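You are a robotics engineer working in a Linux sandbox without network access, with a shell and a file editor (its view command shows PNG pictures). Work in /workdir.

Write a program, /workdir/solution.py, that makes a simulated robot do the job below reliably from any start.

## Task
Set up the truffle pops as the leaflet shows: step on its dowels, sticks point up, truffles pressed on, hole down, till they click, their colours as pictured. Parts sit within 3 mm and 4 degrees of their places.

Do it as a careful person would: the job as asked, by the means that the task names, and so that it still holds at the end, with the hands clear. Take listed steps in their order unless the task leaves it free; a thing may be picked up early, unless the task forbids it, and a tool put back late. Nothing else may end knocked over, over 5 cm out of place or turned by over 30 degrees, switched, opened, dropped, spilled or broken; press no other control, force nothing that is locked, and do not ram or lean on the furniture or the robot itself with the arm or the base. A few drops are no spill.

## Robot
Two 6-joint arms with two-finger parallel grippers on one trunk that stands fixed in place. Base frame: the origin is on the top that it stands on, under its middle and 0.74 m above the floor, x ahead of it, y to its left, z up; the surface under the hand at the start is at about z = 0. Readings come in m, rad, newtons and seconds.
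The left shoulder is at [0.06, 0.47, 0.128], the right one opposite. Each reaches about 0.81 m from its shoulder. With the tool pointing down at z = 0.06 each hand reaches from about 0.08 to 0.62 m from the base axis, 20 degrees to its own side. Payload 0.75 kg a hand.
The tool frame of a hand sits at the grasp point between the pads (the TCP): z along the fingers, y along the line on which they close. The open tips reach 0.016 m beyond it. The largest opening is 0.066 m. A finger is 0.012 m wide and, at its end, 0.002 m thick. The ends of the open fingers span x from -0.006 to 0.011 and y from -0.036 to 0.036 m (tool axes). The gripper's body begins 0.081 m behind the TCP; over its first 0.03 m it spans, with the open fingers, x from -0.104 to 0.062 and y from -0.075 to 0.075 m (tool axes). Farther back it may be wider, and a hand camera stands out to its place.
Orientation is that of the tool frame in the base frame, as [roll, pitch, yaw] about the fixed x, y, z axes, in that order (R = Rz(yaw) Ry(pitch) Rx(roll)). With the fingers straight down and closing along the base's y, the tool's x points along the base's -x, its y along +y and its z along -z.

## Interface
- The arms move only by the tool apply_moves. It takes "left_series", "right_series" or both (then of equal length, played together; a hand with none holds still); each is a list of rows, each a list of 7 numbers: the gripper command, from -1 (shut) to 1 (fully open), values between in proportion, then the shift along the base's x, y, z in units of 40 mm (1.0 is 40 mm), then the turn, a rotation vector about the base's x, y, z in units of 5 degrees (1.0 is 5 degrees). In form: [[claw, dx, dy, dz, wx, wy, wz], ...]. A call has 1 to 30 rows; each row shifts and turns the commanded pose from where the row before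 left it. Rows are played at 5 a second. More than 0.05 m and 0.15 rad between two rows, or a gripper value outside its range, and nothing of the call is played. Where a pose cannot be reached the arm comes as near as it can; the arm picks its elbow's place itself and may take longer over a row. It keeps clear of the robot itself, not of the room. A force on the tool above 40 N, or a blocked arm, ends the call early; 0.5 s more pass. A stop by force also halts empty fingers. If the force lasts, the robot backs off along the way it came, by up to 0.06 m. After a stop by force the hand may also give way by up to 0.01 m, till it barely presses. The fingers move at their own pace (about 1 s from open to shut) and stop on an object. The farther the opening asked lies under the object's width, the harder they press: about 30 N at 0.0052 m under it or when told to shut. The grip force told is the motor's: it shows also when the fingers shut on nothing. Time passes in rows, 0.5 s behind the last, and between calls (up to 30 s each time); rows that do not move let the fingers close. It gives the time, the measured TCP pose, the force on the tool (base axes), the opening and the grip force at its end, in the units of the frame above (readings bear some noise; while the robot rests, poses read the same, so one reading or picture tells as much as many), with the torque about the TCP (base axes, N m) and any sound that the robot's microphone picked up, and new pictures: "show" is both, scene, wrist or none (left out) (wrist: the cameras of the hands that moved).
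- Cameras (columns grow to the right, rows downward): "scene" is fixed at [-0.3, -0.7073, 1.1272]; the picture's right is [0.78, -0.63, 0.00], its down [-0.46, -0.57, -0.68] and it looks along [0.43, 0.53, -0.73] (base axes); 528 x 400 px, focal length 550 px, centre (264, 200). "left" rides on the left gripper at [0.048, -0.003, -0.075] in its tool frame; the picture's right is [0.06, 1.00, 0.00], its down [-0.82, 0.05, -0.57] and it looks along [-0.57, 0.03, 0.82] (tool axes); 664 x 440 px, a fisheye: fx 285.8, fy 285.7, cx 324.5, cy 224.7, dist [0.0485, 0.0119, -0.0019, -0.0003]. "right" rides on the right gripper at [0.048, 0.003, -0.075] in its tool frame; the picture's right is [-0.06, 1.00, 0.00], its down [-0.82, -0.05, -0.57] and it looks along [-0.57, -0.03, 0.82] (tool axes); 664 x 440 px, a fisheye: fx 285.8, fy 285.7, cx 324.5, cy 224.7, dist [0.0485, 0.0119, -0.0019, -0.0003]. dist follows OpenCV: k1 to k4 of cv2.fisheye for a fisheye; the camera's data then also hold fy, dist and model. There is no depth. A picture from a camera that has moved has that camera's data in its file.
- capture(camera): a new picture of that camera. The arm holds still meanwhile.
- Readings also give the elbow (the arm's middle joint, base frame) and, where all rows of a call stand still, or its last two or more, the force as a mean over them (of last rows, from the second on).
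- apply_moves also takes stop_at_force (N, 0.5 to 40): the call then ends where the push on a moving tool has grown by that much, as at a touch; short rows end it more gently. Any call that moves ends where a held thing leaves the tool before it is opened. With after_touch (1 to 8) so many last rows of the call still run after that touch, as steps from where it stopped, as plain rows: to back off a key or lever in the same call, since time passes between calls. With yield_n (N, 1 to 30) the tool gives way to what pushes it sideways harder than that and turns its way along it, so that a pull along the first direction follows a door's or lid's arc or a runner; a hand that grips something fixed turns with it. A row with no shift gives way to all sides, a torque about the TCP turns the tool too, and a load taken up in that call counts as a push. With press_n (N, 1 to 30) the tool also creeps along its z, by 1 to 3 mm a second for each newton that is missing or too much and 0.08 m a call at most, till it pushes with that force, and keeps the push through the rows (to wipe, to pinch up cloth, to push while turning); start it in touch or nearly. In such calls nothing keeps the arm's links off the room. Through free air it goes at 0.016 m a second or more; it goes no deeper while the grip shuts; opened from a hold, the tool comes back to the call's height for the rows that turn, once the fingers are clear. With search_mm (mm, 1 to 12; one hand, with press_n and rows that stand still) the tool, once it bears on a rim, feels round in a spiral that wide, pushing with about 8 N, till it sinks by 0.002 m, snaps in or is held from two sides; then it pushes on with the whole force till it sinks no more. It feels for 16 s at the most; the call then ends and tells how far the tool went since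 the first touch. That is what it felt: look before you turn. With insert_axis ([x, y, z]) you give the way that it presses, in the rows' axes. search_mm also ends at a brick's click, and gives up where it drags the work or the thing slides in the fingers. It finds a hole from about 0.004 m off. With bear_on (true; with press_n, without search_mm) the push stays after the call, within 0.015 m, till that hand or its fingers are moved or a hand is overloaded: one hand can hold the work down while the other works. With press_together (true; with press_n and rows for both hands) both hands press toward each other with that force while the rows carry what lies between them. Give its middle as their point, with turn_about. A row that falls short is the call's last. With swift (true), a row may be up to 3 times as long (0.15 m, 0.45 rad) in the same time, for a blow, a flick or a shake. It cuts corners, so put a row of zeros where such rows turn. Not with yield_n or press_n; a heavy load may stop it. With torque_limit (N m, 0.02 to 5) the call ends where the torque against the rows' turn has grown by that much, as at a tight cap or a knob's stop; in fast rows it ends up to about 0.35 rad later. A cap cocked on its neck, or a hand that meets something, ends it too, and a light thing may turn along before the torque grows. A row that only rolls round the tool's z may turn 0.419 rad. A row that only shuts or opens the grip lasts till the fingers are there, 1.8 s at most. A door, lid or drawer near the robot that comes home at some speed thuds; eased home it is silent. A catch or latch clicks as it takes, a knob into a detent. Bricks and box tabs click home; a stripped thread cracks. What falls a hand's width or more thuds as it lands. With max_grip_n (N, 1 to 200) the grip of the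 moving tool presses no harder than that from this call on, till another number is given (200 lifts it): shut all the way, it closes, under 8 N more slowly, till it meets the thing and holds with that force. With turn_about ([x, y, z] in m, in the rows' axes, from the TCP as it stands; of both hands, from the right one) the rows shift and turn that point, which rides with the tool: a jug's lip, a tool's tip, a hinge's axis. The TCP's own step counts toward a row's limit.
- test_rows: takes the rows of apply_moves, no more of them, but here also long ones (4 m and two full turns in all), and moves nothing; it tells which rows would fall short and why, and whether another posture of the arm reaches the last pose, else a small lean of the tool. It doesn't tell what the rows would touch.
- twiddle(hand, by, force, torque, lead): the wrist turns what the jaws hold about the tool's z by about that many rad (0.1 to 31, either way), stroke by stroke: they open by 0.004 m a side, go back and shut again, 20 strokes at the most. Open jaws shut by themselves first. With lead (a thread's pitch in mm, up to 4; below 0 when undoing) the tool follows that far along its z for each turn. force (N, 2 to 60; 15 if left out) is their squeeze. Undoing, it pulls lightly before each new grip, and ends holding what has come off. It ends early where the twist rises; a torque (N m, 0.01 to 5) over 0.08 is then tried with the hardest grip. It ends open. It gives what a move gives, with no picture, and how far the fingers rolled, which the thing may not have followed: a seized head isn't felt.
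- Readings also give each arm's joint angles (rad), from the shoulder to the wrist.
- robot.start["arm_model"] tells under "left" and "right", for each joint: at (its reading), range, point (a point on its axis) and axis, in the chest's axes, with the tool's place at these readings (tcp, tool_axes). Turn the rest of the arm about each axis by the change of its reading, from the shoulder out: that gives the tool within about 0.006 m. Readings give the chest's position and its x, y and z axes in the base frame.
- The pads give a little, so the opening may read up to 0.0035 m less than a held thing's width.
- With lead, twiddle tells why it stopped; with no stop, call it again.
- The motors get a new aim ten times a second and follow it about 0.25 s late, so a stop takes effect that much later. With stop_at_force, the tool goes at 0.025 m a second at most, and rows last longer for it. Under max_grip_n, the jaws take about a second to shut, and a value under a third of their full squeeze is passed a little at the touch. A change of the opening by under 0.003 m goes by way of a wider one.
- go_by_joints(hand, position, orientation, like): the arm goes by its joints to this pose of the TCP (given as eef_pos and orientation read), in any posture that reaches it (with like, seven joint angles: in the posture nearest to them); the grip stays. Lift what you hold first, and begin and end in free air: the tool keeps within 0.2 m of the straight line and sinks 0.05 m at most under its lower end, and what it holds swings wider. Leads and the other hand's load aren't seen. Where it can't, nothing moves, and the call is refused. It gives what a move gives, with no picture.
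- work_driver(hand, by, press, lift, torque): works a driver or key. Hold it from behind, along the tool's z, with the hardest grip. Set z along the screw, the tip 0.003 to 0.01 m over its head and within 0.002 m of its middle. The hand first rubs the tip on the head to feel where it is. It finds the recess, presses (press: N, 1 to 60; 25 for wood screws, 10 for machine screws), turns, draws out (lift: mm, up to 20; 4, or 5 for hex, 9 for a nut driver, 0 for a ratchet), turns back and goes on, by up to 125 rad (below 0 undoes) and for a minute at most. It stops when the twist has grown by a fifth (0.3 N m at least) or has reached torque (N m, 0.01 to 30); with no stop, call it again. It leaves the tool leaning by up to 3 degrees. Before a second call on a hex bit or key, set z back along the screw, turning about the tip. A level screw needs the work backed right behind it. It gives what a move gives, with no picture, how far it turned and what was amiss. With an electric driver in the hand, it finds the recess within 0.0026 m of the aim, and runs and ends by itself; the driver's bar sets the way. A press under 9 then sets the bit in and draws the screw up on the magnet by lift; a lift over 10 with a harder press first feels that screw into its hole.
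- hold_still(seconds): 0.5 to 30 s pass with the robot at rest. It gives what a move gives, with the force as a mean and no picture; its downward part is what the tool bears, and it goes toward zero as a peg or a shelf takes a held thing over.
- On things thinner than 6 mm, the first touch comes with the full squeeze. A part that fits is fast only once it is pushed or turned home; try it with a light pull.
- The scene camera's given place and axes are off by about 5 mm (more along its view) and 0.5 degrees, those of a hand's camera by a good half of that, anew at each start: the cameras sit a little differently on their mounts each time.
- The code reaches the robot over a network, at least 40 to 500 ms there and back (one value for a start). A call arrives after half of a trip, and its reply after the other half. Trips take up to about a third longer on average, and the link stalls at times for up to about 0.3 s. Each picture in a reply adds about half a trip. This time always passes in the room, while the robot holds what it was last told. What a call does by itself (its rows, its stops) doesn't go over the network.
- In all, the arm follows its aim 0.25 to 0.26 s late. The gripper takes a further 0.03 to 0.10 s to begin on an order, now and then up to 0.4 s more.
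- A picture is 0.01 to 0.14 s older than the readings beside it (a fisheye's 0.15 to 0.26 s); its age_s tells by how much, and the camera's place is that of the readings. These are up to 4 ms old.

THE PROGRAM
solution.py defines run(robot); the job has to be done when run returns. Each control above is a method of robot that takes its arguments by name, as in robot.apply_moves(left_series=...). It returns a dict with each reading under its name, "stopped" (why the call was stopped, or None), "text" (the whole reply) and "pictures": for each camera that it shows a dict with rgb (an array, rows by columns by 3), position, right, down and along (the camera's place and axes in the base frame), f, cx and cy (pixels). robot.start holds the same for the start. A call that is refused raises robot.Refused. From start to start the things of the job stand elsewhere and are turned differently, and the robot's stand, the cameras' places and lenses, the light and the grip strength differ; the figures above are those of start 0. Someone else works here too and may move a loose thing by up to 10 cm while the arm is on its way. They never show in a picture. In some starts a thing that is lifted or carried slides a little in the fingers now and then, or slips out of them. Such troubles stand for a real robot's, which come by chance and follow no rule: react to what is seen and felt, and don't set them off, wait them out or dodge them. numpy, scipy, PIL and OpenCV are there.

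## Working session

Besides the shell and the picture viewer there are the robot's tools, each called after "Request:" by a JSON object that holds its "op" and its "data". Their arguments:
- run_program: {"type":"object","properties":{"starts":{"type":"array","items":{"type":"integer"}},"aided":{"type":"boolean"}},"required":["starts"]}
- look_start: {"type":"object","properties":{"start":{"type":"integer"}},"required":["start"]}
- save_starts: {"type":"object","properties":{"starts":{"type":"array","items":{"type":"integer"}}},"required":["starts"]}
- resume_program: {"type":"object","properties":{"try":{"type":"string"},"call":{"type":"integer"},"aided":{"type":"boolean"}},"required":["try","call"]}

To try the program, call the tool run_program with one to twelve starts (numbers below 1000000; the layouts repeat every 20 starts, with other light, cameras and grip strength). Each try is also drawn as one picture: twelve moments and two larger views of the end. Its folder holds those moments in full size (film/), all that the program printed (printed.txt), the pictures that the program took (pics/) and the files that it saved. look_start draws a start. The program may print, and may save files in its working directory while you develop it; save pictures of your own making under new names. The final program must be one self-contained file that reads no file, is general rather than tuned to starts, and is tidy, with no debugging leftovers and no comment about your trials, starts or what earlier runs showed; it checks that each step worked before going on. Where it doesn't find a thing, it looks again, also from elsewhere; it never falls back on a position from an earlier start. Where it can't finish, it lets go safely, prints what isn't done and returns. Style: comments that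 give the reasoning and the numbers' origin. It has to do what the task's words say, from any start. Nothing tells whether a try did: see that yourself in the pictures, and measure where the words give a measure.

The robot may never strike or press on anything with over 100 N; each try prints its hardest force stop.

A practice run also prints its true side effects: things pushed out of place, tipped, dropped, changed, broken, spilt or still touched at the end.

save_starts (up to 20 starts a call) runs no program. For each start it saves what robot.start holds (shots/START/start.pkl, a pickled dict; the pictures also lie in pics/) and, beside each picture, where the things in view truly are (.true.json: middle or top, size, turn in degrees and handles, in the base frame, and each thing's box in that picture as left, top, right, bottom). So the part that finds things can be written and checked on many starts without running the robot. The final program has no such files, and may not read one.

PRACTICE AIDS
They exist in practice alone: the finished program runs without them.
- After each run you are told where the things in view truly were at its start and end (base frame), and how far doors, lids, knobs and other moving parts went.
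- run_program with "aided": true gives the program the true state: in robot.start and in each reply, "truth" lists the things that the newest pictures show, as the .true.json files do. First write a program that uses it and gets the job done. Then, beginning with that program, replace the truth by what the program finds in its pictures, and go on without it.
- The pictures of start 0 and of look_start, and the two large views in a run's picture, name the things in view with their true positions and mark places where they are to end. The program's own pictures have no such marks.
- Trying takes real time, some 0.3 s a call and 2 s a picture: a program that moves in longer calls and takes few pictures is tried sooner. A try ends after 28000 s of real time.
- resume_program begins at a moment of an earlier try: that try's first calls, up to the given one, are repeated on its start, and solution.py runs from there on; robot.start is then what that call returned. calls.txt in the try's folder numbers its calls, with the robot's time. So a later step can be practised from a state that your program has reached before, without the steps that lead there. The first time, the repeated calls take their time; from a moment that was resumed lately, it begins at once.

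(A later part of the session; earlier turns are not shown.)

View /workdir/runs/019_start52/film.png

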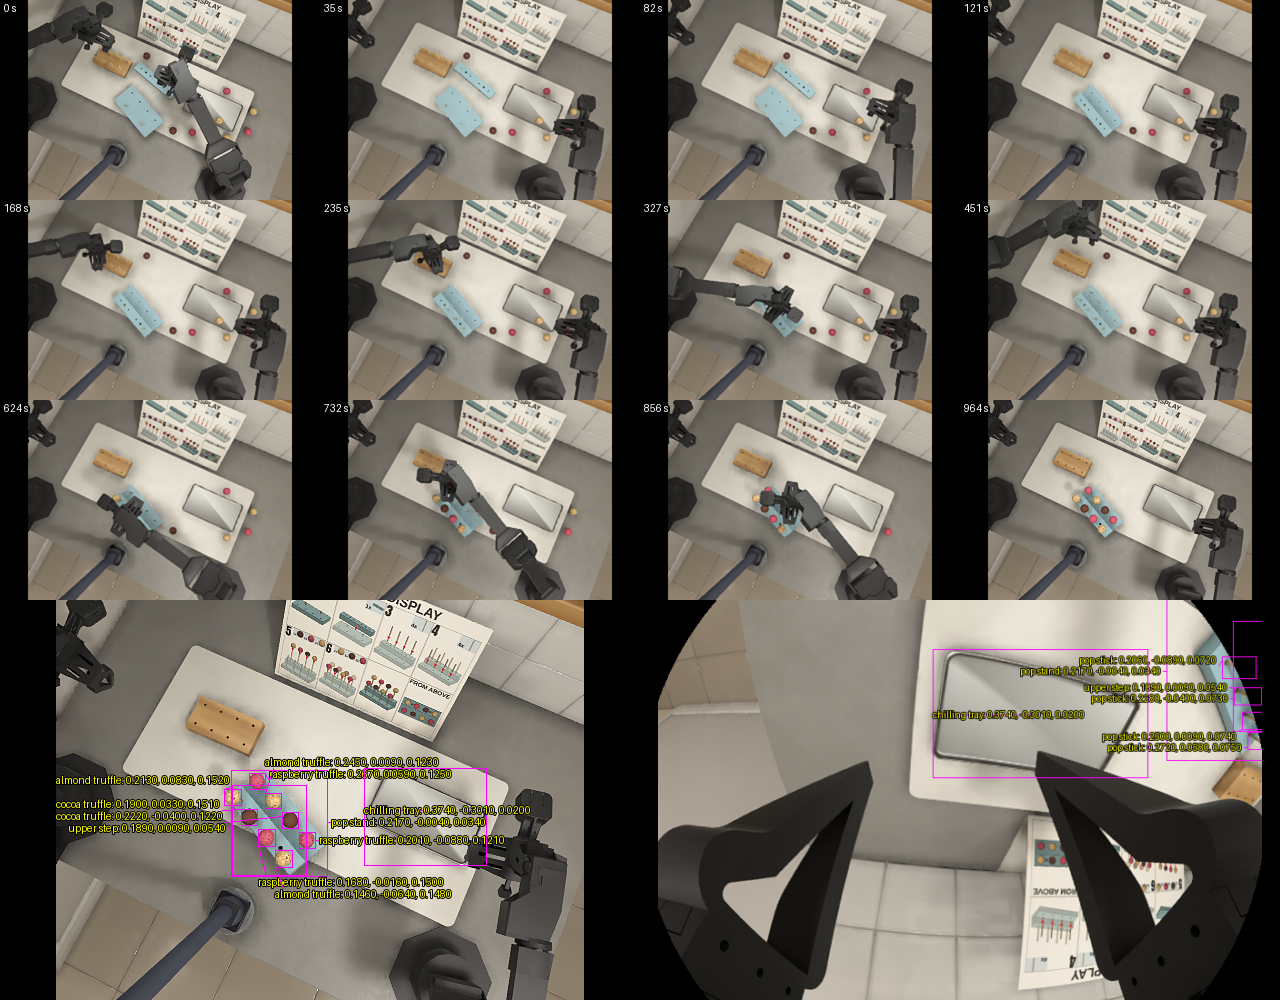

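```bash
cd /workdir && wc -l src/*.py && cat src/90_job.py
```

```text
   108 src/10_geom.py
    62 src/20_chain.py
   259 src/30_view.py
   392 src/40_shapes.py
   252 src/50_arm.py
    87 src/60_room.py
   356 src/70_bench.py
   151 src/80_handling.py
   621 src/90_job.py
  2288 total


# ---------------------------------------------------------------------------
# The job, in the leaflet's order
# ---------------------------------------------------------------------------

# So many steps may pass without a part being fitted. A truffle that lies hole up may take twenty:
# it is turned bit by bit, rolls back a little each time, and is then passed to the other hand.
PATIENCE = 40
MEETING = np.array([0.32, 0.05, 0.26])  # where the left hand shows things to the right: above the pops
PINCH = UP * 0.0135  # where a lying stick crosses the fingers, whose tips rest beside it


class Job(Handling):
    def __init__(self, robot):
        super().__init__(robot)
        self.surveyed = self.swept = self.checked = False
        self.upset = self.stray = False  # after a setback; after a truffle has fallen
        self.idle, self.dice = 0, np.random.default_rng(0)  # idle: steps since a part was last fitted

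    def best_of(self, plans, failure):
        """The plan with the highest merit, without that first item.

        While the job makes no headway, chance has a growing say, so that a bad plan isn't repeated.
        """
        doubt = min(0.0005 * self.idle, 0.012)
        best = max(plans, key=lambda plan: plan[0] + doubt * self.dice.random(), default=NO_WAY)
        if best[0] == -np.inf:
            raise Setback(failure)
        say('   merit', mm(best[0]))  #DEV
        return best[1:]

    @staticmethod
    def due(done):
        """The places that come next: the step's row is finished before the lower one."""
        missing = [place for place in range(len(PLACES)) if place not in done]
        return [place for place in missing if place // 4 == missing[0] // 4]

    # -- the step -------------------------------------------------------------

    def turn_for_step(self, arm, hold):
        return self.best_turn(arm, self.blocks["stand"] @ STEP_SEAT, hold, Load.OPENING["step"],
                              self.obstacles(but=["step", "stand"]), (0, np.pi))

    def plan_step(self):
        """A grip near the middle, and deep if there is room beside the step.

        At the least depth a fingertip is thin enough for any gap between step and stand. From a
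        hand that leans by more than 20 degrees, the camera hardly sees into the step's holes.
        """
        plans = []
        for higher, ignored in ((0, []), (0.006, []), (0.013, ["stand"])):
            obstacles = self.obstacles(but=["step", *ignored])
            for arm, lean, aside in itertools.product(self.arms, (10, 0, 20, 30, 40, -15), np.linspace(-0.036, 0.036, 7)):
                hold = Load.hold("step", lean) @ pose([aside, 0, -higher])
                merit, spin = self.best_turn(arm, self.blocks["step"], hold, Load.OPENING["step"], obstacles, (0, np.pi))
                merit -= 0.3 * abs(aside) + 160 * higher ** 2 + 0.001 * max(lean - 20, 0)
                plans.append((merit + self.turn_for_step(arm, hold)[0], arm, spin, hold))
        return self.best_of(plans, "no hand can bring the step to the stand")

    def fit_step(self):
        arm = self.carrier("step")
        if arm is None:
            arm, spin, hold = self.plan_step()

            def follow():
                self.watch(arm, "step")
                self.belief.touched("step", 0.5)
                return self.blocks["step"]

            self.pick(arm, "step", self.blocks["step"], spin @ inv(hold), follow)
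            del self.blocks["step"]
            self.lift(arm, 0.01)
        spin = self.turn_for_step(arm, arm.load.frame)[1]
        if spin is None or arm.load.tries == 2:
            self.put_back(arm)
            raise Setback("the step needs another grip")
        arm.load.tries += 1

        def seat():
            return self.blocks["stand"] @ STEP_SEAT @ spin

        self.hover(arm, seat, 0.07)
        arm.go(raised(seat(), DOWEL_HEIGHT + 0.02) @ inv(arm.load.frame), pace=0.012)
        if not self.push_home(arm, seat, DOWEL_HEIGHT, 0.003):
            raise Setback("the step doesn't go right down")
        self.let_go(arm)
        self.step_on = True
        self.belief.touched("stand", 2)
        self.watch(arm, "stand")

    # -- the sticks -----------------------------------------------------------

    def turn_for_stick(self, arm, hole, hold):
        return self.best_turn(arm, self.socket(*hole), hold, Load.OPENING["stick"],
                              self.obstacles(but=[hole]), toll=self.poor_view(arm, hole[0]))

    def plan_stick(self):
        """Which hand takes which stick, and for which place; those far from the holder first.

        Where no hand reaches both the holder and a place, a stick is moved on to it from
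        another hole of its row. A straight arm or a steep lean, which aim less well, come last.
        """
        holder = self.blocks["holder"][:3, 3]
        feeder = min(self.arms, key=lambda arm: norm(holder - arm.chain.shoulder))

        def far(place):
            return norm(self.pop(place)[:3, 3] - feeder.chain.shoulder)

        places = sorted(self.due(self.filled["stand"]), key=far, reverse=True)
        slots = [("holder", slot) for slot in sorted(self.filled["holder"])]
        rounds = ((5, 15, 25, 35), 0.003), ((-8, 5, 15, 25, 35, 43, 50), -np.inf)
        for (leans, least), place, moving_on in itertools.product(rounds, places, (False, True)):
            sources = slots
            if moving_on:
                sources = [("stand", p) for p in self.filled["stand"] if p // 4 == place // 4 and far(p) < far(place)]
            plans = []
            for arm, lean in itertools.product(self.arms, leans):
                hold = Load.hold("stick", lean)
                planting = self.turn_for_stick(arm, ("stand", place), hold)[0]
                for source in sources[:2] + sources[2:][-2:] if planting > least else ():
                    merit, spin = self.turn_for_stick(arm, source, hold)
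                    if merit > least - 0.008:  # taking needs less precision
                        plans.append((merit + planting, arm, source, spin @ inv(hold), place))
            if plans:
                return self.best_of(plans, "")
        raise Setback("no stick can be brought to the stand")

    def take_stick(self):
        arm, (name, index), way, place = self.plan_stick()
        say('STICK', arm.hand, name, index, '->', place, 'lean', round(angle(way[:3, 2], -UP) / DEG))  #DEV

        def follow():
            self.watch(arm, name)
            say('     socket', tr('stick', carry(self.socket(name, index), UP * .05)))  #DEV
            return self.socket(name, index)

        try:
            self.pick(arm, "stick", self.socket(name, index), way, follow)
        finally:
            if arm.opening < Load.WIDTH["stick"][1]:  # it is taken, or it wasn't there
                self.filled[name].discard(index)
        # The fingers have drawn it into the plane between them; its point shows how it leans there.
        foot, along = arm.load.frame[:3, 3] * [1, 0, 1], arm.load.frame[:3, 2] * [1, 0, 1]
        guess = inv(arm.mount) @ pose(foot, axes_along(unit(along)))
        ranges = (0.05, 20), (0.012, 3), (0, 0)
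        arm.load.frame = arm.mount @ Stick(arm.view, guess, DEPTH[name] / 2, ranges, DEPTH[name], shaded=True).pose
        say('   leans', (turn_of((inv(arm.mount @ guess) @ arm.load.frame)[:3, :3]) / DEG).round(1), tl(arm))  #DEV
        self.lift(arm, DEPTH[name] + 0.004)
        self.belief.touched(name)
        return arm, [place]

    def take_fallen(self):
        """Pinch a fallen stick crosswise with the very fingertips, and swing it into line."""
        def rolled(tool):  # one fingertip would stay too high
            return np.inf if abs(tool[2, 1]) > 0.45 else 0.08 * tool[2, 1] ** 2

        frame, self.fallen, plans = self.fallen, None, []
        for arm in self.arms:
            planting, goal = max((self.turn_for_stick(arm, ("stand", place), Load.hold("stick", lean))[0], lean)
                                 for place in self.due(self.filled["stand"]) for lean in (15, 25, 35))
            for lean, height in itertools.product((90, 79, 101, -90, -79, -101), (0.069, 0.064)):
                hold = pose(PINCH) @ inv(pose(UP * height, tool_axes(0, lean * DEG)))
                merit, spin = self.best_turn(arm, frame, hold, Load.OPENING["stick"], self.obstacles(),
                                             np.arange(0, 360, 12) * DEG, rolled)
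                plans.append((merit + planting + 0.1 * height + 0.002 * np.sign(lean), arm, spin, hold, goal))
        arm, spin, hold, goal = self.best_of(plans, "no hand can take the fallen stick")
        tool = frame @ spin @ inv(hold)
        say('FALLEN', arm.hand, mm(tool[:3, 3]), tool[2, :3], hold[:3, 2], goal)  #DEV
        self.park(self.other(arm))
        arm.set_grip(Load.OPENING["stick"])
        self.travel(arm, raised(tool, 0.04))
        for trust in (0.85, 0.5):
            arm.come_down(raised(tool, 0.008), trust)
        arm.sink(0.012)  # its height is known to 3 mm, so the tips go on till they rest beside it
        say('   down', mm(arm.tool[:3, 3] - tool[:3, 3]), arm.force)  #DEV
        arm.set_grip(Load.SQUEEZE["stick"], look=True)
        say('   pinched', arm.opening, arm.force)  #DEV
        if not Load("stick", hold).fills(arm.opening):
            raise Setback(f"the {arm.hand} hand missed the fallen stick")
        arm.load = Load("stick", hold)
        self.lift(arm, 0.02)
        self.swing_stick(arm, goal * DEG)

    def swing_stick(self, arm, goal):
        """The other hand's shut fingers push the foot round till the stick leans by `goal`."""
        other, side, load = self.other(arm), arm.side, arm.load
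        lean = np.arctan2(-load.frame[0, 2], -load.frame[2, 2])
        self.park(other)
        other.set_grip(0.002)
        self.travel(arm, pose(MEETING * [1, side, 1], turn(-X * side * 45 * DEG) @ tool_axes(0, 0)))
        # They bear on it 50 mm from the pinch, 10 mm from their tips, where they are 14 mm thick.
        axes, bearing = tool_axes(side * 90 * DEG, 55 * DEG), np.array([np.sign(lean) * 0.0095, 0, 0.05])
        arc = [pose(carry(arm.tool, PINCH + turn(Y * by) @ bearing), axes) @ pose(-UP * 0.006)
               for by in np.linspace(lean + np.sign(lean) * 12 * DEG, goal, 12)]
        back = pose(-UP * 0.06)
        self.travel(other, arc[0] @ back @ back)
        other.go(arc[0] @ back, arc[0], pace=0.012)
        other.go(*arc[1:], pace=0.004)
        other.go(arc[-3], arc[-3] @ back @ back, pace=0.012)
        other.set_grip(WIDEST, look=True)
        arm.look()
        # The other hand's camera tells from the side how it leans, its own then where it lies.
        load.frame = pose(PINCH, turn(Y * (goal - lean))) @ pose(-PINCH) @ load.frame
        say('   swung', tl(arm))  #DEV
        for eye, swing, slide, shift in ((other, (0.24, 24), (0.012, 8), (0.009, 9)), (arm, (0, 0), (0.003, 3), (0.004, 16))):
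            seen = inv(eye.camera) @ arm.tool
            note('swung', eye.view, T0=seen @ load.frame, seen=seen)  #DEV
            load.frame = inv(seen) @ Stick(eye.view, seen @ load.frame, 0.04, (swing, (0, 0), slide), 0, eye is arm, shift).pose
            say('   swung', tl(arm), round(angle((arm.tool @ load.frame)[:3, 2], UP) / DEG, 1))  #DEV
        self.check_load(arm)
        say('   swung', tl(arm), round(angle((arm.tool @ load.frame)[:3, 2], UP) / DEG, 1))  #DEV

    def plant_stick(self):
        if self.fallen is not None:
            self.take_fallen()
        arm, places = self.carrier("stick"), self.due(self.filled["stand"])
        if arm is None:
            arm, places = self.take_stick()
        spin, place = self.best_of([(*self.turn_for_stick(arm, ("stand", place), arm.load.frame), place) for place in places],
                              "the stick can't be brought to a hole")

        def seat():
            return self.socket("stand", place) @ spin

        self.hover(arm, seat, DEPTH["stand"] + 0.05)
        arm.go(raised(seat(), DEPTH["stand"] + 0.015) @ inv(arm.load.frame), pace=0.012)
        # Seen from its end, a stick's height errs by up to 6 mm. Once in its hole it drops the rest
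        # of the way itself; if it were drawn out cocked, it would lift the step.
        self.push_home(arm, seat, DEPTH["stand"], 0.006)
        self.filled["stand"].add(place)
        self.let_go(arm)
        self.belief.touched("stand")
        self.watch(arm, "stand")
        self.point_of(arm, place)

    def point_of(self, arm, place):
        """How far the point of a stick, which leans in its loose hole, is off its place."""
        socket = inv(arm.view.frame) @ self.socket("stand", place)
        stick = Stick(arm.view, socket, DEPTH["stand"] / 2, ((0.07, 20), (0.07, 20), (0, 0)), DEPTH["stand"])
        offset = carry(inv(socket) @ stick.pose, UP * STICK_LENGTH) - UP * STICK_LENGTH
        say('   point', place, mm(offset), round(stick.sides, 2), round(stick.point, 2), tr('stick', carry(arm.view.frame @ stick.pose, UP * .05))); note('point', arm.view, T=stick.pose, T0=socket)  #DEV
        if stick.sides < 0.12:
            if np.any(angle(arm.view.holes(), carry(socket, UP * DEPTH["stand"])) < DEG):  # the hole is empty
                self.filled["stand"].discard(place)
            raise Setback(f"no stick is seen upright at place {place + 1}")
        return offset

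    # -- the truffles ---------------------------------------------------------

    def turn_for_pop(self, arm, place, hold):
        """The hand may lean so far only as its camera still sees the point from the side."""
        hole = -hold[:3, 2]
        if angle(hole, UP) > 34 * DEG or hole[0] < -0.1:
            return NO_WAY
        return self.best_turn(arm, self.pop(place), hold, Load.OPENING["truffle"],
                              self.obstacles(but=[("stand", place)]), toll=self.poor_view(arm, "stand"))

    def handiness(self, arm, place):
        """The merit that this arm has at a place with a well-gripped truffle."""
        return max(self.turn_for_pop(arm, place, Load.hold("truffle", lean))[0] for lean in (12, 28))

    def least_merit(self, arm, place):
        """Below this, a truffle is better passed to the other hand, which has it clearly easier."""
        return min(0, self.handiness(self.other(arm), place) - 0.008)

    @staticmethod
    def downward(hole, lean=None):
        """A tool direction that can face the board: at this lean, or the nearest to a held truffle's hole."""
        lean = np.clip(np.arctan2(hole[0], hole[2]), -36 * DEG, 46 * DEG) if lean is None else lean * DEG
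        return unit(np.array([np.sin(lean), np.clip(hole[1], -0.2, 0.2), np.cos(lean)]))

    def plan_truffle(self, truffle, place, rims):
        """The grip that brings a truffle on its stick at once, or else rights it furthest."""
< truncated lines 286-336 >
...pose(truffle.middle)

        follow(cover=0.5)  # no finger hides it yet
        note('rims', arm.view, middle=truffle.middle, rims=find_rims(arm.view, truffle.middle))  #DEV
        arm, way = self.plan_truffle(truffle, place, find_rims(arm.view, truffle.middle))
        say('TRUFFLE', arm.hand, truffle.flavour, '->', place, 'lean', round(np.arctan2(-way[2, 0], -way[2, 2]) / DEG))  #DEV
        self.pick(arm, "truffle", pose(truffle.middle), way, follow)
        self.forget(truffle)
        arm.load.frame[:3, :3] = axes_along(arm.tool[:3, :3].T @ -truffle.hole)
        arm.load.flavour = truffle.flavour
        arm.load.origin = arm.tool @ arm.load.frame
        self.lift(arm, 0.01)
        if arm.load.frame[2, 3] > 0.010:  # it has slid to the fingertips: better grip it anew
            self.set_down(arm, arm.load.origin)

    def find_hole(self, arm):
        """Show the held truffle to the other hand's camera: its underside, then its flanks.

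        The hands meet midway between the shoulders, above the finished pops. If the hole
        doesn't show, a finger covers it. Gives whether it was seen.
        """
        other, side, load = self.other(arm), arm.side, arm.load
        meeting, axes = MEETING * [1, side, 1], tool_axes(side * 90 * DEG, 55 * DEG)
        outlook = pose(meeting + [0, -0.165 * side, -0.035] - axes @ other.mount[:3, 3], axes)
        self.park(other)
        other.set_grip(WIDEST)
        for lean, spin in ((70, 0), (25, 0), (25, 180)):
            shown = pose(meeting, tool_axes(-side * 85 * DEG, lean * DEG)) @ spun(spin * DEG)
            if lean == 70:
                self.travel(arm, shown)
                self.travel(other, outlook, look=True)
            else:
                arm.go(*arm.chain.swing(arm.tool, shown)[1:])
                other.look()
            arm.look()
            self.check_load(arm)
            for eye in (other, arm):
                ball = Ball(eye.view, (inv(eye.camera) @ arm.tool @ load.frame)[:3, 3], 30)
                hole = ball.hole(eye.view) if ball.cover > 0.4 else None
                say('   hole', eye.hand, spin, round(ball.cover, 2), getattr(ball, 'darkness', None), tl(arm)); note('hole', eye.view, middle=(arm.tool @ load.frame)[:3, 3])  #DEV
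                if hole is not None:
                    hole = (inv(arm.tool) @ eye.camera)[:3, :3] @ hole
                    say('   hole off', (turn_of(turn_between(-load.frame[:3, 2], hole)) / DEG).round(1), 'tilt', round(angle(arm.tool[:3, :3] @ hole, -UP) / DEG))  #DEV
                    hole = spoil(hole)  #DEV
                    load.frame[:3, :3] = axes_along(-hole)
                    load.skin = Skin(arm.view, inv(arm.mount) @ load.frame)
                    return True
        load.frame[:3, :3] = axes_along(Y * np.copysign(1, load.frame[1, 2]))
        return False

    def plan_rest(self, arm, place):
        """A flat free spot for a held truffle, handy for the arm that is to take it from there."""
        hole, obstacles = -arm.load.frame[:3, 2], self.obstacles()
        taker = arm
        if place is not None and angle(hole, self.downward(hole)) < 20 * DEG:
            taker = max(self.arms, key=lambda arm: self.handiness(arm, place))
        room = KDTree(obstacles[:, :2]).query(SPOTS[:, :2])[0]
        awkward = np.abs(norm(SPOTS - taker.chain.shoulder, axis=1) - 0.4) + 0.3 * np.abs(SPOTS[:, 1])
        comfort = 2 * self.flat + 0.3 * np.minimum(room, 0.08) - 0.05 * awkward
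        opening, plans = Load.OPENING["truffle"], []
        for i in np.argsort(-comfort):
            rest = pose(SPOTS[i] + UP * 0.015)
            if len(plans) > 40 or room[i] < 0.04:
                continue
            taking = self.best_turn(taker, rest, Load.hold("truffle", 20), opening, obstacles)[0]
            for lean in (None, -20, -5, 10, 25, 38) if taking > -np.inf else ():
                hold = pose(arm.load.frame[:3, 3], axes_along(-self.downward(hole, lean)))
                merit, spin = self.best_turn(arm, rest, hold, opening, obstacles)
                if spin is not None:
                    merit += taking + comfort[i] - 0.05 * angle(hole, -hold[:3, 2])
                    plans.append((merit, rest @ spin @ inv(hold) @ arm.load.frame))
        return self.best_of(plans, "there is no room to lay the truffle down")[0]

    def lay_down(self, arm, place=None):
        """Lay a held truffle down with its hole as low as can be, to be gripped anew."""
        rest, load = self.plan_rest(arm, place), arm.load
        say('LAY', mm(rest[:3, 3]), 'tilt', round(angle(rest[:3, 2], UP) / DEG))  #DEV
        self.park(self.other(arm))
        self.travel(arm, raised(rest, 0.05) @ inv(load.frame), look=True)
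        self.check_load(arm)
        self.set_down(arm, rest)

    def set_down(self, arm, rest):
        """Lower a truffle till it sinks no more, be it on tray, board or counter, and let go."""
        load = arm.load
        tool = rest @ inv(load.frame)
        tips_first = rest[2, 3] - 0.015 - lowest(tool, hand_boxes(arm.opening))  # if it sits deep in the fingers
        tool = raised(tool, max(tips_first, 0))
        arm.go(raised(tool, 0.018), pace=0.012)
        arm.sink(0.008, look=False)
        stalls = 0
        for _ in range(10):
            before = arm.reading[2, 3]
            arm.sink(0.004, look=False)
            stalls = stalls + 1 if before - arm.reading[2, 3] < 0.0015 else 0
            if stalls >= (1 if arm.tool[2, 3] < tool[2, 3] + 0.008 else 2):  # higher up, one may be mere friction
                break
        lying = arm.tool @ load.frame
        say('   laid', mm(lying[:3, 3]), arm.force, tl(arm))  #DEV
        hole = -UP if angle(lying[:3, 2], UP) < 22 * DEG else -lying[:3, 2]  # it tips onto the hole's rim
        self.truffles.append(Truffle(lying[:3, 3], load.flavour, hole))
        self.truffles[-1].misses = -1  # it is the one to go on with
        self.let_go(arm)
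        say('   lies', tr('truffle', lying[:3, 3]))  #DEV

    def press(self, arm, place, spin):
        """Set the held truffle on the point of a stick and press it till it clicks."""
        def seat(offset=(0, 0, 0)):
            return self.pop(place) @ pose(offset) @ spin

        load, facing = arm.load, arm.load.frame[:3, 2]
        self.hover(arm, seat, 0.06)
        point, clicks = self.point_of(arm, place), arm.clicks
        if load.skin is None or angle(facing, load.frame[:3, 2]) > 4 * DEG:
            return  # it has turned on the way, so the hand needs a new plan
        arm.go(raised(seat(point), 0.03) @ inv(load.frame), pace=0.012)
        height = self.thread(arm, lambda: seat(point), TRUFFLE_RADIUS)
        # It clicks under a light push once it is square on the stick. If it isn't, the fingers
        # let it find its own way there and then take hold again.
        for newtons in (1.5, 3, 4, 7):
            if angle((arm.tool @ load.frame)[:3, 2], UP) > 10 * DEG or newtons > 2:
                self.loosen(arm)
                height = self.height_over(arm, seat, 0)
            if arm.clicks == clicks:
                arm.sink(max(height, 0), newtons)
                height = self.height_over(arm, seat, 0)
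            if arm.clicks > clicks:
                break
            if height < -0.004 or newtons == 7:  # beside the stick, or stuck on it
                raise Setback("the truffle doesn't click")
        self.topped.add(place)
        self.let_go(arm)
        self.belief.touched("stand")
        self.watch(arm, "stand")
        say('   POP', place, tr('truffle', self.pop(place)[:3, 3]))  #DEV

    @staticmethod
    def loosen(arm):
        """Open the fingers for a moment round a truffle that is on its stick."""
        arm.ease()
        arm.set_grip(arm.opening + 0.008)
        say('   LOOSE')  #DEV
        arm.set_grip(Load.SQUEEZE["truffle"], look=True)
        arm.load.frame[:3, :3], arm.load.skin = axes_along(arm.tool[2, :3]), None

    def top_stick(self):
        place = max(self.due(self.topped), key=lambda place: self.pop(place)[1, 3])
        arm = self.carrier("truffle")
        if arm is None:
            self.take_truffle(place)
            return
        merit, spin = self.turn_for_pop(arm, place, arm.load.frame) if arm.load.skin or self.find_hole(arm) else NO_WAY
        if merit + 0.003 <= self.least_merit(arm, place) or arm.load.flavour != self.flavours[place]:
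            self.lay_down(arm, place)
        else:
            self.press(arm, place, spin)

    # -- from start to end ------------------------------------------------------

    def inspect(self):
        """Look at every pop once more; a place that has no truffle after all is done again."""
        def stands(view, place):
            ball = Ball(view, carry(inv(view.frame), self.pop(place)[:3, 3]), 20)
            # The holes' play lets a pop lean by 4 mm, and its size tells its height to about 5.
            near = norm(carry(view.frame, ball.middle) - self.pop(place)[:3, 3]) < 0.014
            say('     stands', place, round(ball.cover, 2), ball.flavour, mm(carry(view.frame, ball.middle) - self.pop(place)[:3, 3]))  #DEV
            return ball.cover > 0.3 and ball.flavour == self.flavours[place] and near

        unseen = set(self.topped)
        for swing, place in itertools.product((0, 50), (5, 2, 0, 7, 1, 6, 3, 4)):
            if place in unseen:
                arm = self.free_arm(self.pop(place)[:3, 3])
                self.peer(arm, self.pop(place)[:3, 3], 0.16, swing=swing)
                self.watch(arm, "stand")
                unseen = {other for other in unseen if not stands(arm.view, other)}
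        self.topped -= unseen
        self.checked = not unseen

    def draw_back(self, arm):
        """Raise a hand clear of the work, from wherever a setback has left it."""
        arm.ease()
        if arm.load and not arm.load.fills(arm.opening):
            print(f"The {arm.load.kind} has slipped out of the {arm.hand} hand.")
            self.stray |= arm.load.kind == "truffle"
            arm.load = None
        if arm.load is None and arm.asked in Load.SQUEEZE.values():
            arm.set_grip(arm.opening + 0.014)
        if arm.tool[2, 3] < 0.19:
            arm.go(raised(arm.tool, 0.03), pace=0.005, free=False)
            arm.go(self.lifted(arm, arm.tool, 0.21), pace=0.02)

    def recover(self):
        """After a setback: get the hands clear and look afresh at what is still needed."""
        for arm in self.arms:
            self.draw_back(arm)
        if self.surveyed:
            self.locate("stand")
            if not self.step_on and not self.carrier("step"):
                self.locate("step")
            elif self.filled["holder"]:
                self.locate("holder")
        if sum(map(len, self.filled.values())) < len(PLACES) and not self.carrier("stick"):
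            self.locate_stick()
        if self.stray:
            self.search(lambda: len(self.truffles) + len(self.topped) >= len(PLACES))
        self.upset = self.stray = False

    def advance(self):
        if self.upset:
            self.recover()
        elif not self.surveyed:
            self.survey()
            self.surveyed = True
            say('SURVEY', self.flavours, self.panel, len(self.truffles), self.flat.sum(), tr('stand', self.blocks['stand'][:3, 3]))  #DEV
        elif not self.step_on:
            self.fit_step()
        elif self.due(self.filled["stand"]) and self.carrier("truffle"):
            self.lay_down(self.carrier("truffle"))
        elif self.due(self.filled["stand"]):
            self.plant_stick()
        elif not self.swept:  # now that the step and the sticks hide less of the bench
            self.search(lambda: False)
            self.swept = True
        elif self.due(self.topped):
            self.top_stick()
        else:
            self.inspect()

    def undone(self):
        """What is still to do, in words."""
        words = [] if self.step_on else ["the step isn't on its dowels"]
        for part, done in (("stick", self.filled["stand"]), ("truffle", self.topped)):
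            words += [f"place {place + 1} has no {part}" for place in range(len(PLACES)) if place not in done]
        return words + ([] if self.checked else ["the pops aren't checked"])

    def put_back(self, arm):
        """Put a step where it lay, or as near as there is room, and a stick into the holder."""
        load, obstacles = arm.load, self.obstacles()
        if load.kind == "stick":
            rests = [(0, self.socket("holder", slot)) for slot in set(range(len(SLOTS))) - self.filled["holder"]]
        else:
            rests = []
            for shift in grid((0.06, 4), (0.06, 4), (0, 0)):
                gap = clearance(pose(shift) @ load.origin, block_bounds(SIZE["step"])[None], obstacles)
                rests.append((3 * min(gap, 0.005) - 0.3 * norm(shift), pose(shift) @ load.origin))
        plans = []
        for fitness, rest in rests:
            merit, spin = self.best_turn(arm, rest, load.frame, Load.OPENING[load.kind], obstacles,
                                         ALL_ROUND if load.kind == "stick" else [0])
            plans.append((merit + fitness, rest, spin))
        rest, spin = self.best_of(plans, f"there is nowhere to put the {load.kind}")
        tool = rest @ spin @ inv(load.frame)
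        self.park(self.other(arm))
        self.travel(arm, raised(tool, 0.04), look=True)
        if load.kind == "stick":
            self.watch(arm, "holder")
        for trust in (0.85, 0.5):
            arm.come_down(raised(tool, 0.03), trust)
        arm.sink(0.032)
        if load.kind == "step":
            self.belief.place("step", rest)
        self.let_go(arm)

    def finish(self):
        """Leave both hands empty, open and clear of the work."""
        for arm in sorted(self.arms, key=lambda arm: arm.tool[2, 3]):
            self.draw_back(arm)
        for arm in self.arms:
            if arm.load and arm.load.kind == "truffle":
                self.lay_down(arm)
            elif arm.load:
                self.put_back(arm)
            self.park(arm)


def run(robot):
    robot = begin(robot)  #DEV
    job = Job(robot)
    job = resumed(job)  #DEV
    least = len(job.undone())
    while job.undone() and job.idle < PATIENCE:
        if ckpt(job): break  #DEV
        try:
            job.advance()
        except Setback as setback:
            print(f"Setback: {setback}.")
            say('SETBACK', setback)  #DEV
            job.upset = True
        least, job.idle = (len(job.undone()), 0) if len(job.undone()) < least else (least, job.idle + 1)
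    for _ in range(3):
        try:
            job.finish()
            break
        except Setback as setback:
            print(f"Setback: {setback}.")
    print("Not done: " + "; ".join(job.undone()) + "." if job.undone() else "The truffle pops are set up.")
    say('END', job.checked, job.filled, job.topped, 'cpu', time.process_time())  #DEV
```

```bash
cd /workdir && sed -n 284,340p src/90_job.py && cat src/80_handling.py
```

```text
            hold = Load.hold("truffle", lean)
            merit, spin = self.best_turn(arm, pose(truffle.middle), hold, Load.OPENING["truffle"], obstacles, turns, on_rims)
            if spin is not None:
                way = spin @ inv(hold)
                hole = way[:3, :3].T @ truffle.hole
                onward = self.turn_for_pop(arm, place, pose(hold[:3, 3], axes_along(-hole)))[0]
                if onward <= least[arm]:  # to be laid down; with its hole at 20 degrees, it can be carried farthest
                    onward = -0.05 - 0.03 * angle(hole, self.downward(hole)) - 0.008 * angle(hole, self.downward(hole, 20))
                plans.append((merit + onward, arm, way))
        return self.best_of(plans, f"no hand can take the {truffle.flavour} truffle")

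    def find_truffle(self, place):
        """A loose truffle of the place's flavour, looked for all over the bench if none is known."""
        def fitting(misses=1):
            return [t for t in self.truffles if t.flavour == self.flavours[place] and t.misses <= misses]

        if not fitting():
            self.search(fitting)
        if not fitting(np.inf):
            raise Setback(f"no {self.flavours[place]} truffle is to be seen")
        return min(fitting(np.inf), key=lambda truffle: (truffle.misses, -truffle.middle[1]))

    def forget(self, truffle):
        self.truffles = [other for other in self.truffles if other is not truffle]

    def take_truffle(self, place):
        truffle = self.find_truffle(place)
        truffle.misses += 1
        arm = self.free_arm(truffle.middle)
        self.peer(arm, truffle.middle, 0.18)
        self.note_truffles(arm.view)

        def follow(cover=0.3):
            ball = Ball(arm.view, carry(inv(arm.view.frame), truffle.middle), 25)
            if ball.cover < cover or ball.flavour != truffle.flavour:
                self.forget(truffle)
                raise Setback(f"the {truffle.flavour} truffle isn't where it was")
            truffle.middle, hole = carry(arm.view.frame, ball.middle), ball.hole(arm.view)
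            if hole is not None:
                truffle.hole = arm.view.frame[:3, :3] @ hole
            say('     ball', mm(truffle.middle), round(norm(ball.middle), 3), round(ball.cover, 2), 'dark', round(ball.darkness, 2), 'tilt', round(angle(truffle.hole, -UP) / DEG), tr('truffle', truffle.middle))  #DEV
            return pose(truffle.middle)

        follow(cover=0.5)  # no finger hides it yet
        note('rims', arm.view, middle=truffle.middle, rims=find_rims(arm.view, truffle.middle))  #DEV
        arm, way = self.plan_truffle(truffle, place, find_rims(arm.view, truffle.middle))
        say('TRUFFLE', arm.hand, truffle.flavour, '->', place, 'lean', round(np.arctan2(-way[2, 0], -way[2, 2]) / DEG))  #DEV
        self.pick(arm, "truffle", pose(truffle.middle), way, follow)
        self.forget(truffle)
        arm.load.frame[:3, :3] = axes_along(arm.tool[:3, :3].T @ -truffle.hole)
        arm.load.flavour = truffle.flavour
        arm.load.origin = arm.tool @ arm.load.frame
        self.lift(arm, 0.01)
        if arm.load.frame[2, 3] > 0.010:  # it has slid to the fingertips: better grip it anew
            self.set_down(arm, arm.load.origin)

    def find_hole(self, arm):


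# ---------------------------------------------------------------------------
# Taking things up and fitting them, by eye
# ---------------------------------------------------------------------------


class Handling(Bench):
    def watch(self, arm, name):
        """Follow a block in the arm's newest picture; it may have been nudged meanwhile."""
        if not self.sight(arm, name):
            self.belief.touched(name, 3)
            if not self.sight(arm, name):
                raise Setback(f"the {name} isn't where it was")

    def check_load(self, arm, buried=0.0):
        """Measure in the newest picture how the load sits in the fingers: it may have slid."""
        load = arm.load
        if not load.fills(arm.opening):
            raise Setback(f"the {arm.hand} hand has no proper hold of the {load.kind}")
        frame = inv(arm.mount) @ load.frame
        if load.kind == "step":
            frame = held_step(arm.view, frame)
        elif load.kind == "stick":
            swing = (0, 0) if buried else (0.25, 30)
            for ranges in ((swing, (0, 0), (0.02, 20)), ((0.012, 3), (0.012, 3), (0.0015, 3))):
                pivot = carry(inv(arm.mount @ frame), UP * Load.GRIP["stick"][1])[2]
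                frame = Stick(arm.view, frame, pivot, ranges, buried, shaded=True).pose
        else:
            frame = self.held_truffle(arm.view, load, frame)
        d = nudge_of(inv(load.frame) @ arm.mount @ frame)  #DEV
        if norm(d[:3]) > .0012 or norm(d[3:]) > .02: say('   load moved', mm(d[:3]), (d[3:] / DEG).round(1)); note('load', arm.view, kind=load.kind, T=frame, T0=inv(arm.mount) @ load.frame)  #DEV
        load.frame = arm.mount @ frame

    @staticmethod
    def held_truffle(view, load, frame):
        """Its pose anew. Flecks at rest outweigh its outline, which wood behind it may blur."""
        axes = load.skin and load.skin.axes_in(Skin(view, frame))
        if axes is not None and norm(turn_of(axes @ frame[:3, :3].T)) < 2.5 * DEG:
            return frame
        ball = max((Ball(view, frame[:3, 3], reach) for reach in (3, 12, 45)), key=lambda ball: ball.support)
        if ball.cover < 0.3:
            raise Setback("the truffle isn't to be seen in the fingers")
        axes = load.skin and load.skin.axes_in(Skin(view, pose(ball.middle)))
        if load.skin: say('      skin', round(load.skin.match, 2))  #DEV
        if axes is None and angle(ball.middle, frame[:3, 3]) > DEG:
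            load.skin = None
        return pose(ball.middle, frame[:3, :3] if axes is None else axes)

    def pick(self, arm, kind, frame, way, follow):
        """Grip a thing that has the pose `frame`, with the tool at `frame @ way`.

        `follow()` gives the thing's pose anew from the newest picture.
        """
        self.park(self.other(arm))
        arm.set_grip(Load.OPENING[kind])
        self.travel(arm, raised(frame @ way, 0.06), look=True)
        frame = follow()
        arm.go(raised(frame @ way, 0.04), raised(frame @ way, 0.01), pace=0.012, look=True)
        frame = follow()
        for _ in range(3):
            arm.go(frame @ way, pace=0.006, look=True, free=False)
            frame = follow()
            miss = inv(arm.tool) @ frame @ way
            if np.all(np.abs(miss[:3, 3]) < [0.002, 0.0015, 0.0025]):
                break
        arm.set_grip(Load.SQUEEZE[kind], look=True)
        say('   grip', kind, 'tries', _ + 1, 'miss', mm(miss[:3, 3]), 'opening', arm.opening)  #DEV
        if not Load(kind, frame).fills(arm.opening):
            raise Setback(f"the {arm.hand} hand missed the {kind}")
        frame = follow()
        arm.load = Load(kind, inv(arm.tool) @ frame)
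        arm.load.origin = frame

    def lift(self, arm, slowly):
        """Raise the load, slowly over the way that it is still in its hole."""
        start = arm.tool
        arm.go(raised(start, slowly), pace=0.005, free=False)
        arm.go(self.lifted(arm, start, start[2, 3] + 0.06), pace=0.015, look=True)
        if arm.load.kind != "stick":  # which doesn't show against the wooden holder
            self.check_load(arm)

    def hover(self, arm, seat, height):
        """Bring the load over the pose `seat()` on the stand, and see that all is as it was."""
        self.park(self.other(arm))
        target = raised(seat(), height) @ inv(arm.load.frame)
        self.travel(arm, self.lifted(arm, target, 0), look=True)
        self.belief.touched("stand", 0.5)
        self.watch(arm, "stand")
        self.check_load(arm)

    def height_over(self, arm, seat, buried):
        """After a move in touch with the stand: how far the load still is above its seat."""
        self.belief.touched("stand")
        self.watch(arm, "stand")
        self.check_load(arm, buried)
        d = nudge_of(inv(seat()) @ arm.tool @ arm.load.frame); say('   over', mm(d[:3]), (d[3:] / DEG).round(1), arm.force, tl(arm))  #DEV
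        return (inv(seat()) @ arm.tool @ arm.load.frame)[2, 3]

    def thread(self, arm, seat, entry):
        """Lower the load till hole and peg have engaged; they meet `entry` above `seat()`.

        The chamfers catch it from about 1 mm off. Further goes vary the aim, mostly ahead and
        back, which one camera judges least well. Gives the way that is left to the seat.
        """
        facing, skin = arm.load.frame[:3, 2], arm.load.skin
        for ahead, aside in ((0, 0), (0, 0), (1.5, 0), (-1.5, 0), (0, 1.5), (0, -1.5), (3, 0), (-3, 0)):
            shift = pose(turn(UP * heading(-arm.tool[:3, 0])) @ [ahead, aside, 6] / 1000)
            for trust, tolerance in zip((0.85, 0.6, 0.5, 0.5, 0.5, 0.5), np.geomspace(0.0005, 0.0015, 6)):
                turned = angle(facing, arm.load.frame[:3, 2]) > 8 * DEG  # the hand's room was checked for less
                if turned or arm.load.skin is not skin:
                    raise Setback(f"the {arm.load.kind} has turned in the fingers")
                arm.come_down(shift @ seat() @ pose(UP * entry) @ inv(arm.load.frame), trust)
                self.watch(arm, "stand")
                self.check_load(arm)
                miss = (arm.tool @ arm.load.frame)[:3, 3] - carry(shift @ seat(), UP * entry)
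                say('     settle', mm(miss))  #DEV
                if norm(miss[:2]) < tolerance:
                    break
            note('thread', arm.view, kind=arm.load.kind, T=arm.tool @ arm.load.frame, seat=seat())  #DEV
            arm.sink(0.014 + max(miss[2], -0.01))
            height = self.height_over(arm, seat, entry)
            if entry - 0.004 < height < entry - 0.0015:  # it is in the chamfer
                arm.sink(0, newtons=2)
                height = self.height_over(arm, seat, entry)
            if height < entry - 0.004:
                return height
            say('   MISSED', arm.load.kind, ahead, aside)  #DEV
            arm.go(raised(arm.tool, 0.01), pace=0.004, look=True, free=False)
            self.belief.touched("stand")
            self.check_load(arm)
        raise Setback(f"the {arm.load.kind} doesn't engage")

    def push_home(self, arm, seat, entry, tolerance):
        """Thread the load and lower it, with 4 N at most: a stick slides at 5. Is it seen seated?"""
        height = self.thread(arm, seat, entry)
        for newtons in (1, 2.5, 4):
            arm.sink(max(height, 0), newtons)
            height = self.height_over(arm, seat, entry)
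            if height < tolerance:
                return True
            arm.go(raised(seat(), height) @ inv(arm.load.frame), pace=0.003, free=False)  # it may be cocked
        return False

    def let_go(self, arm):
        """Open without jerking the load, rise clear of it and take a picture."""
        kind, arm.load = arm.load.kind, None
        arm.ease()
        arm.set_grip(Load.OPENING[kind])
        start = arm.tool
        arm.go(raised(start, 0.035), self.lifted(arm, start, start[2, 3] + 0.06), pace=0.012, look=True)
```

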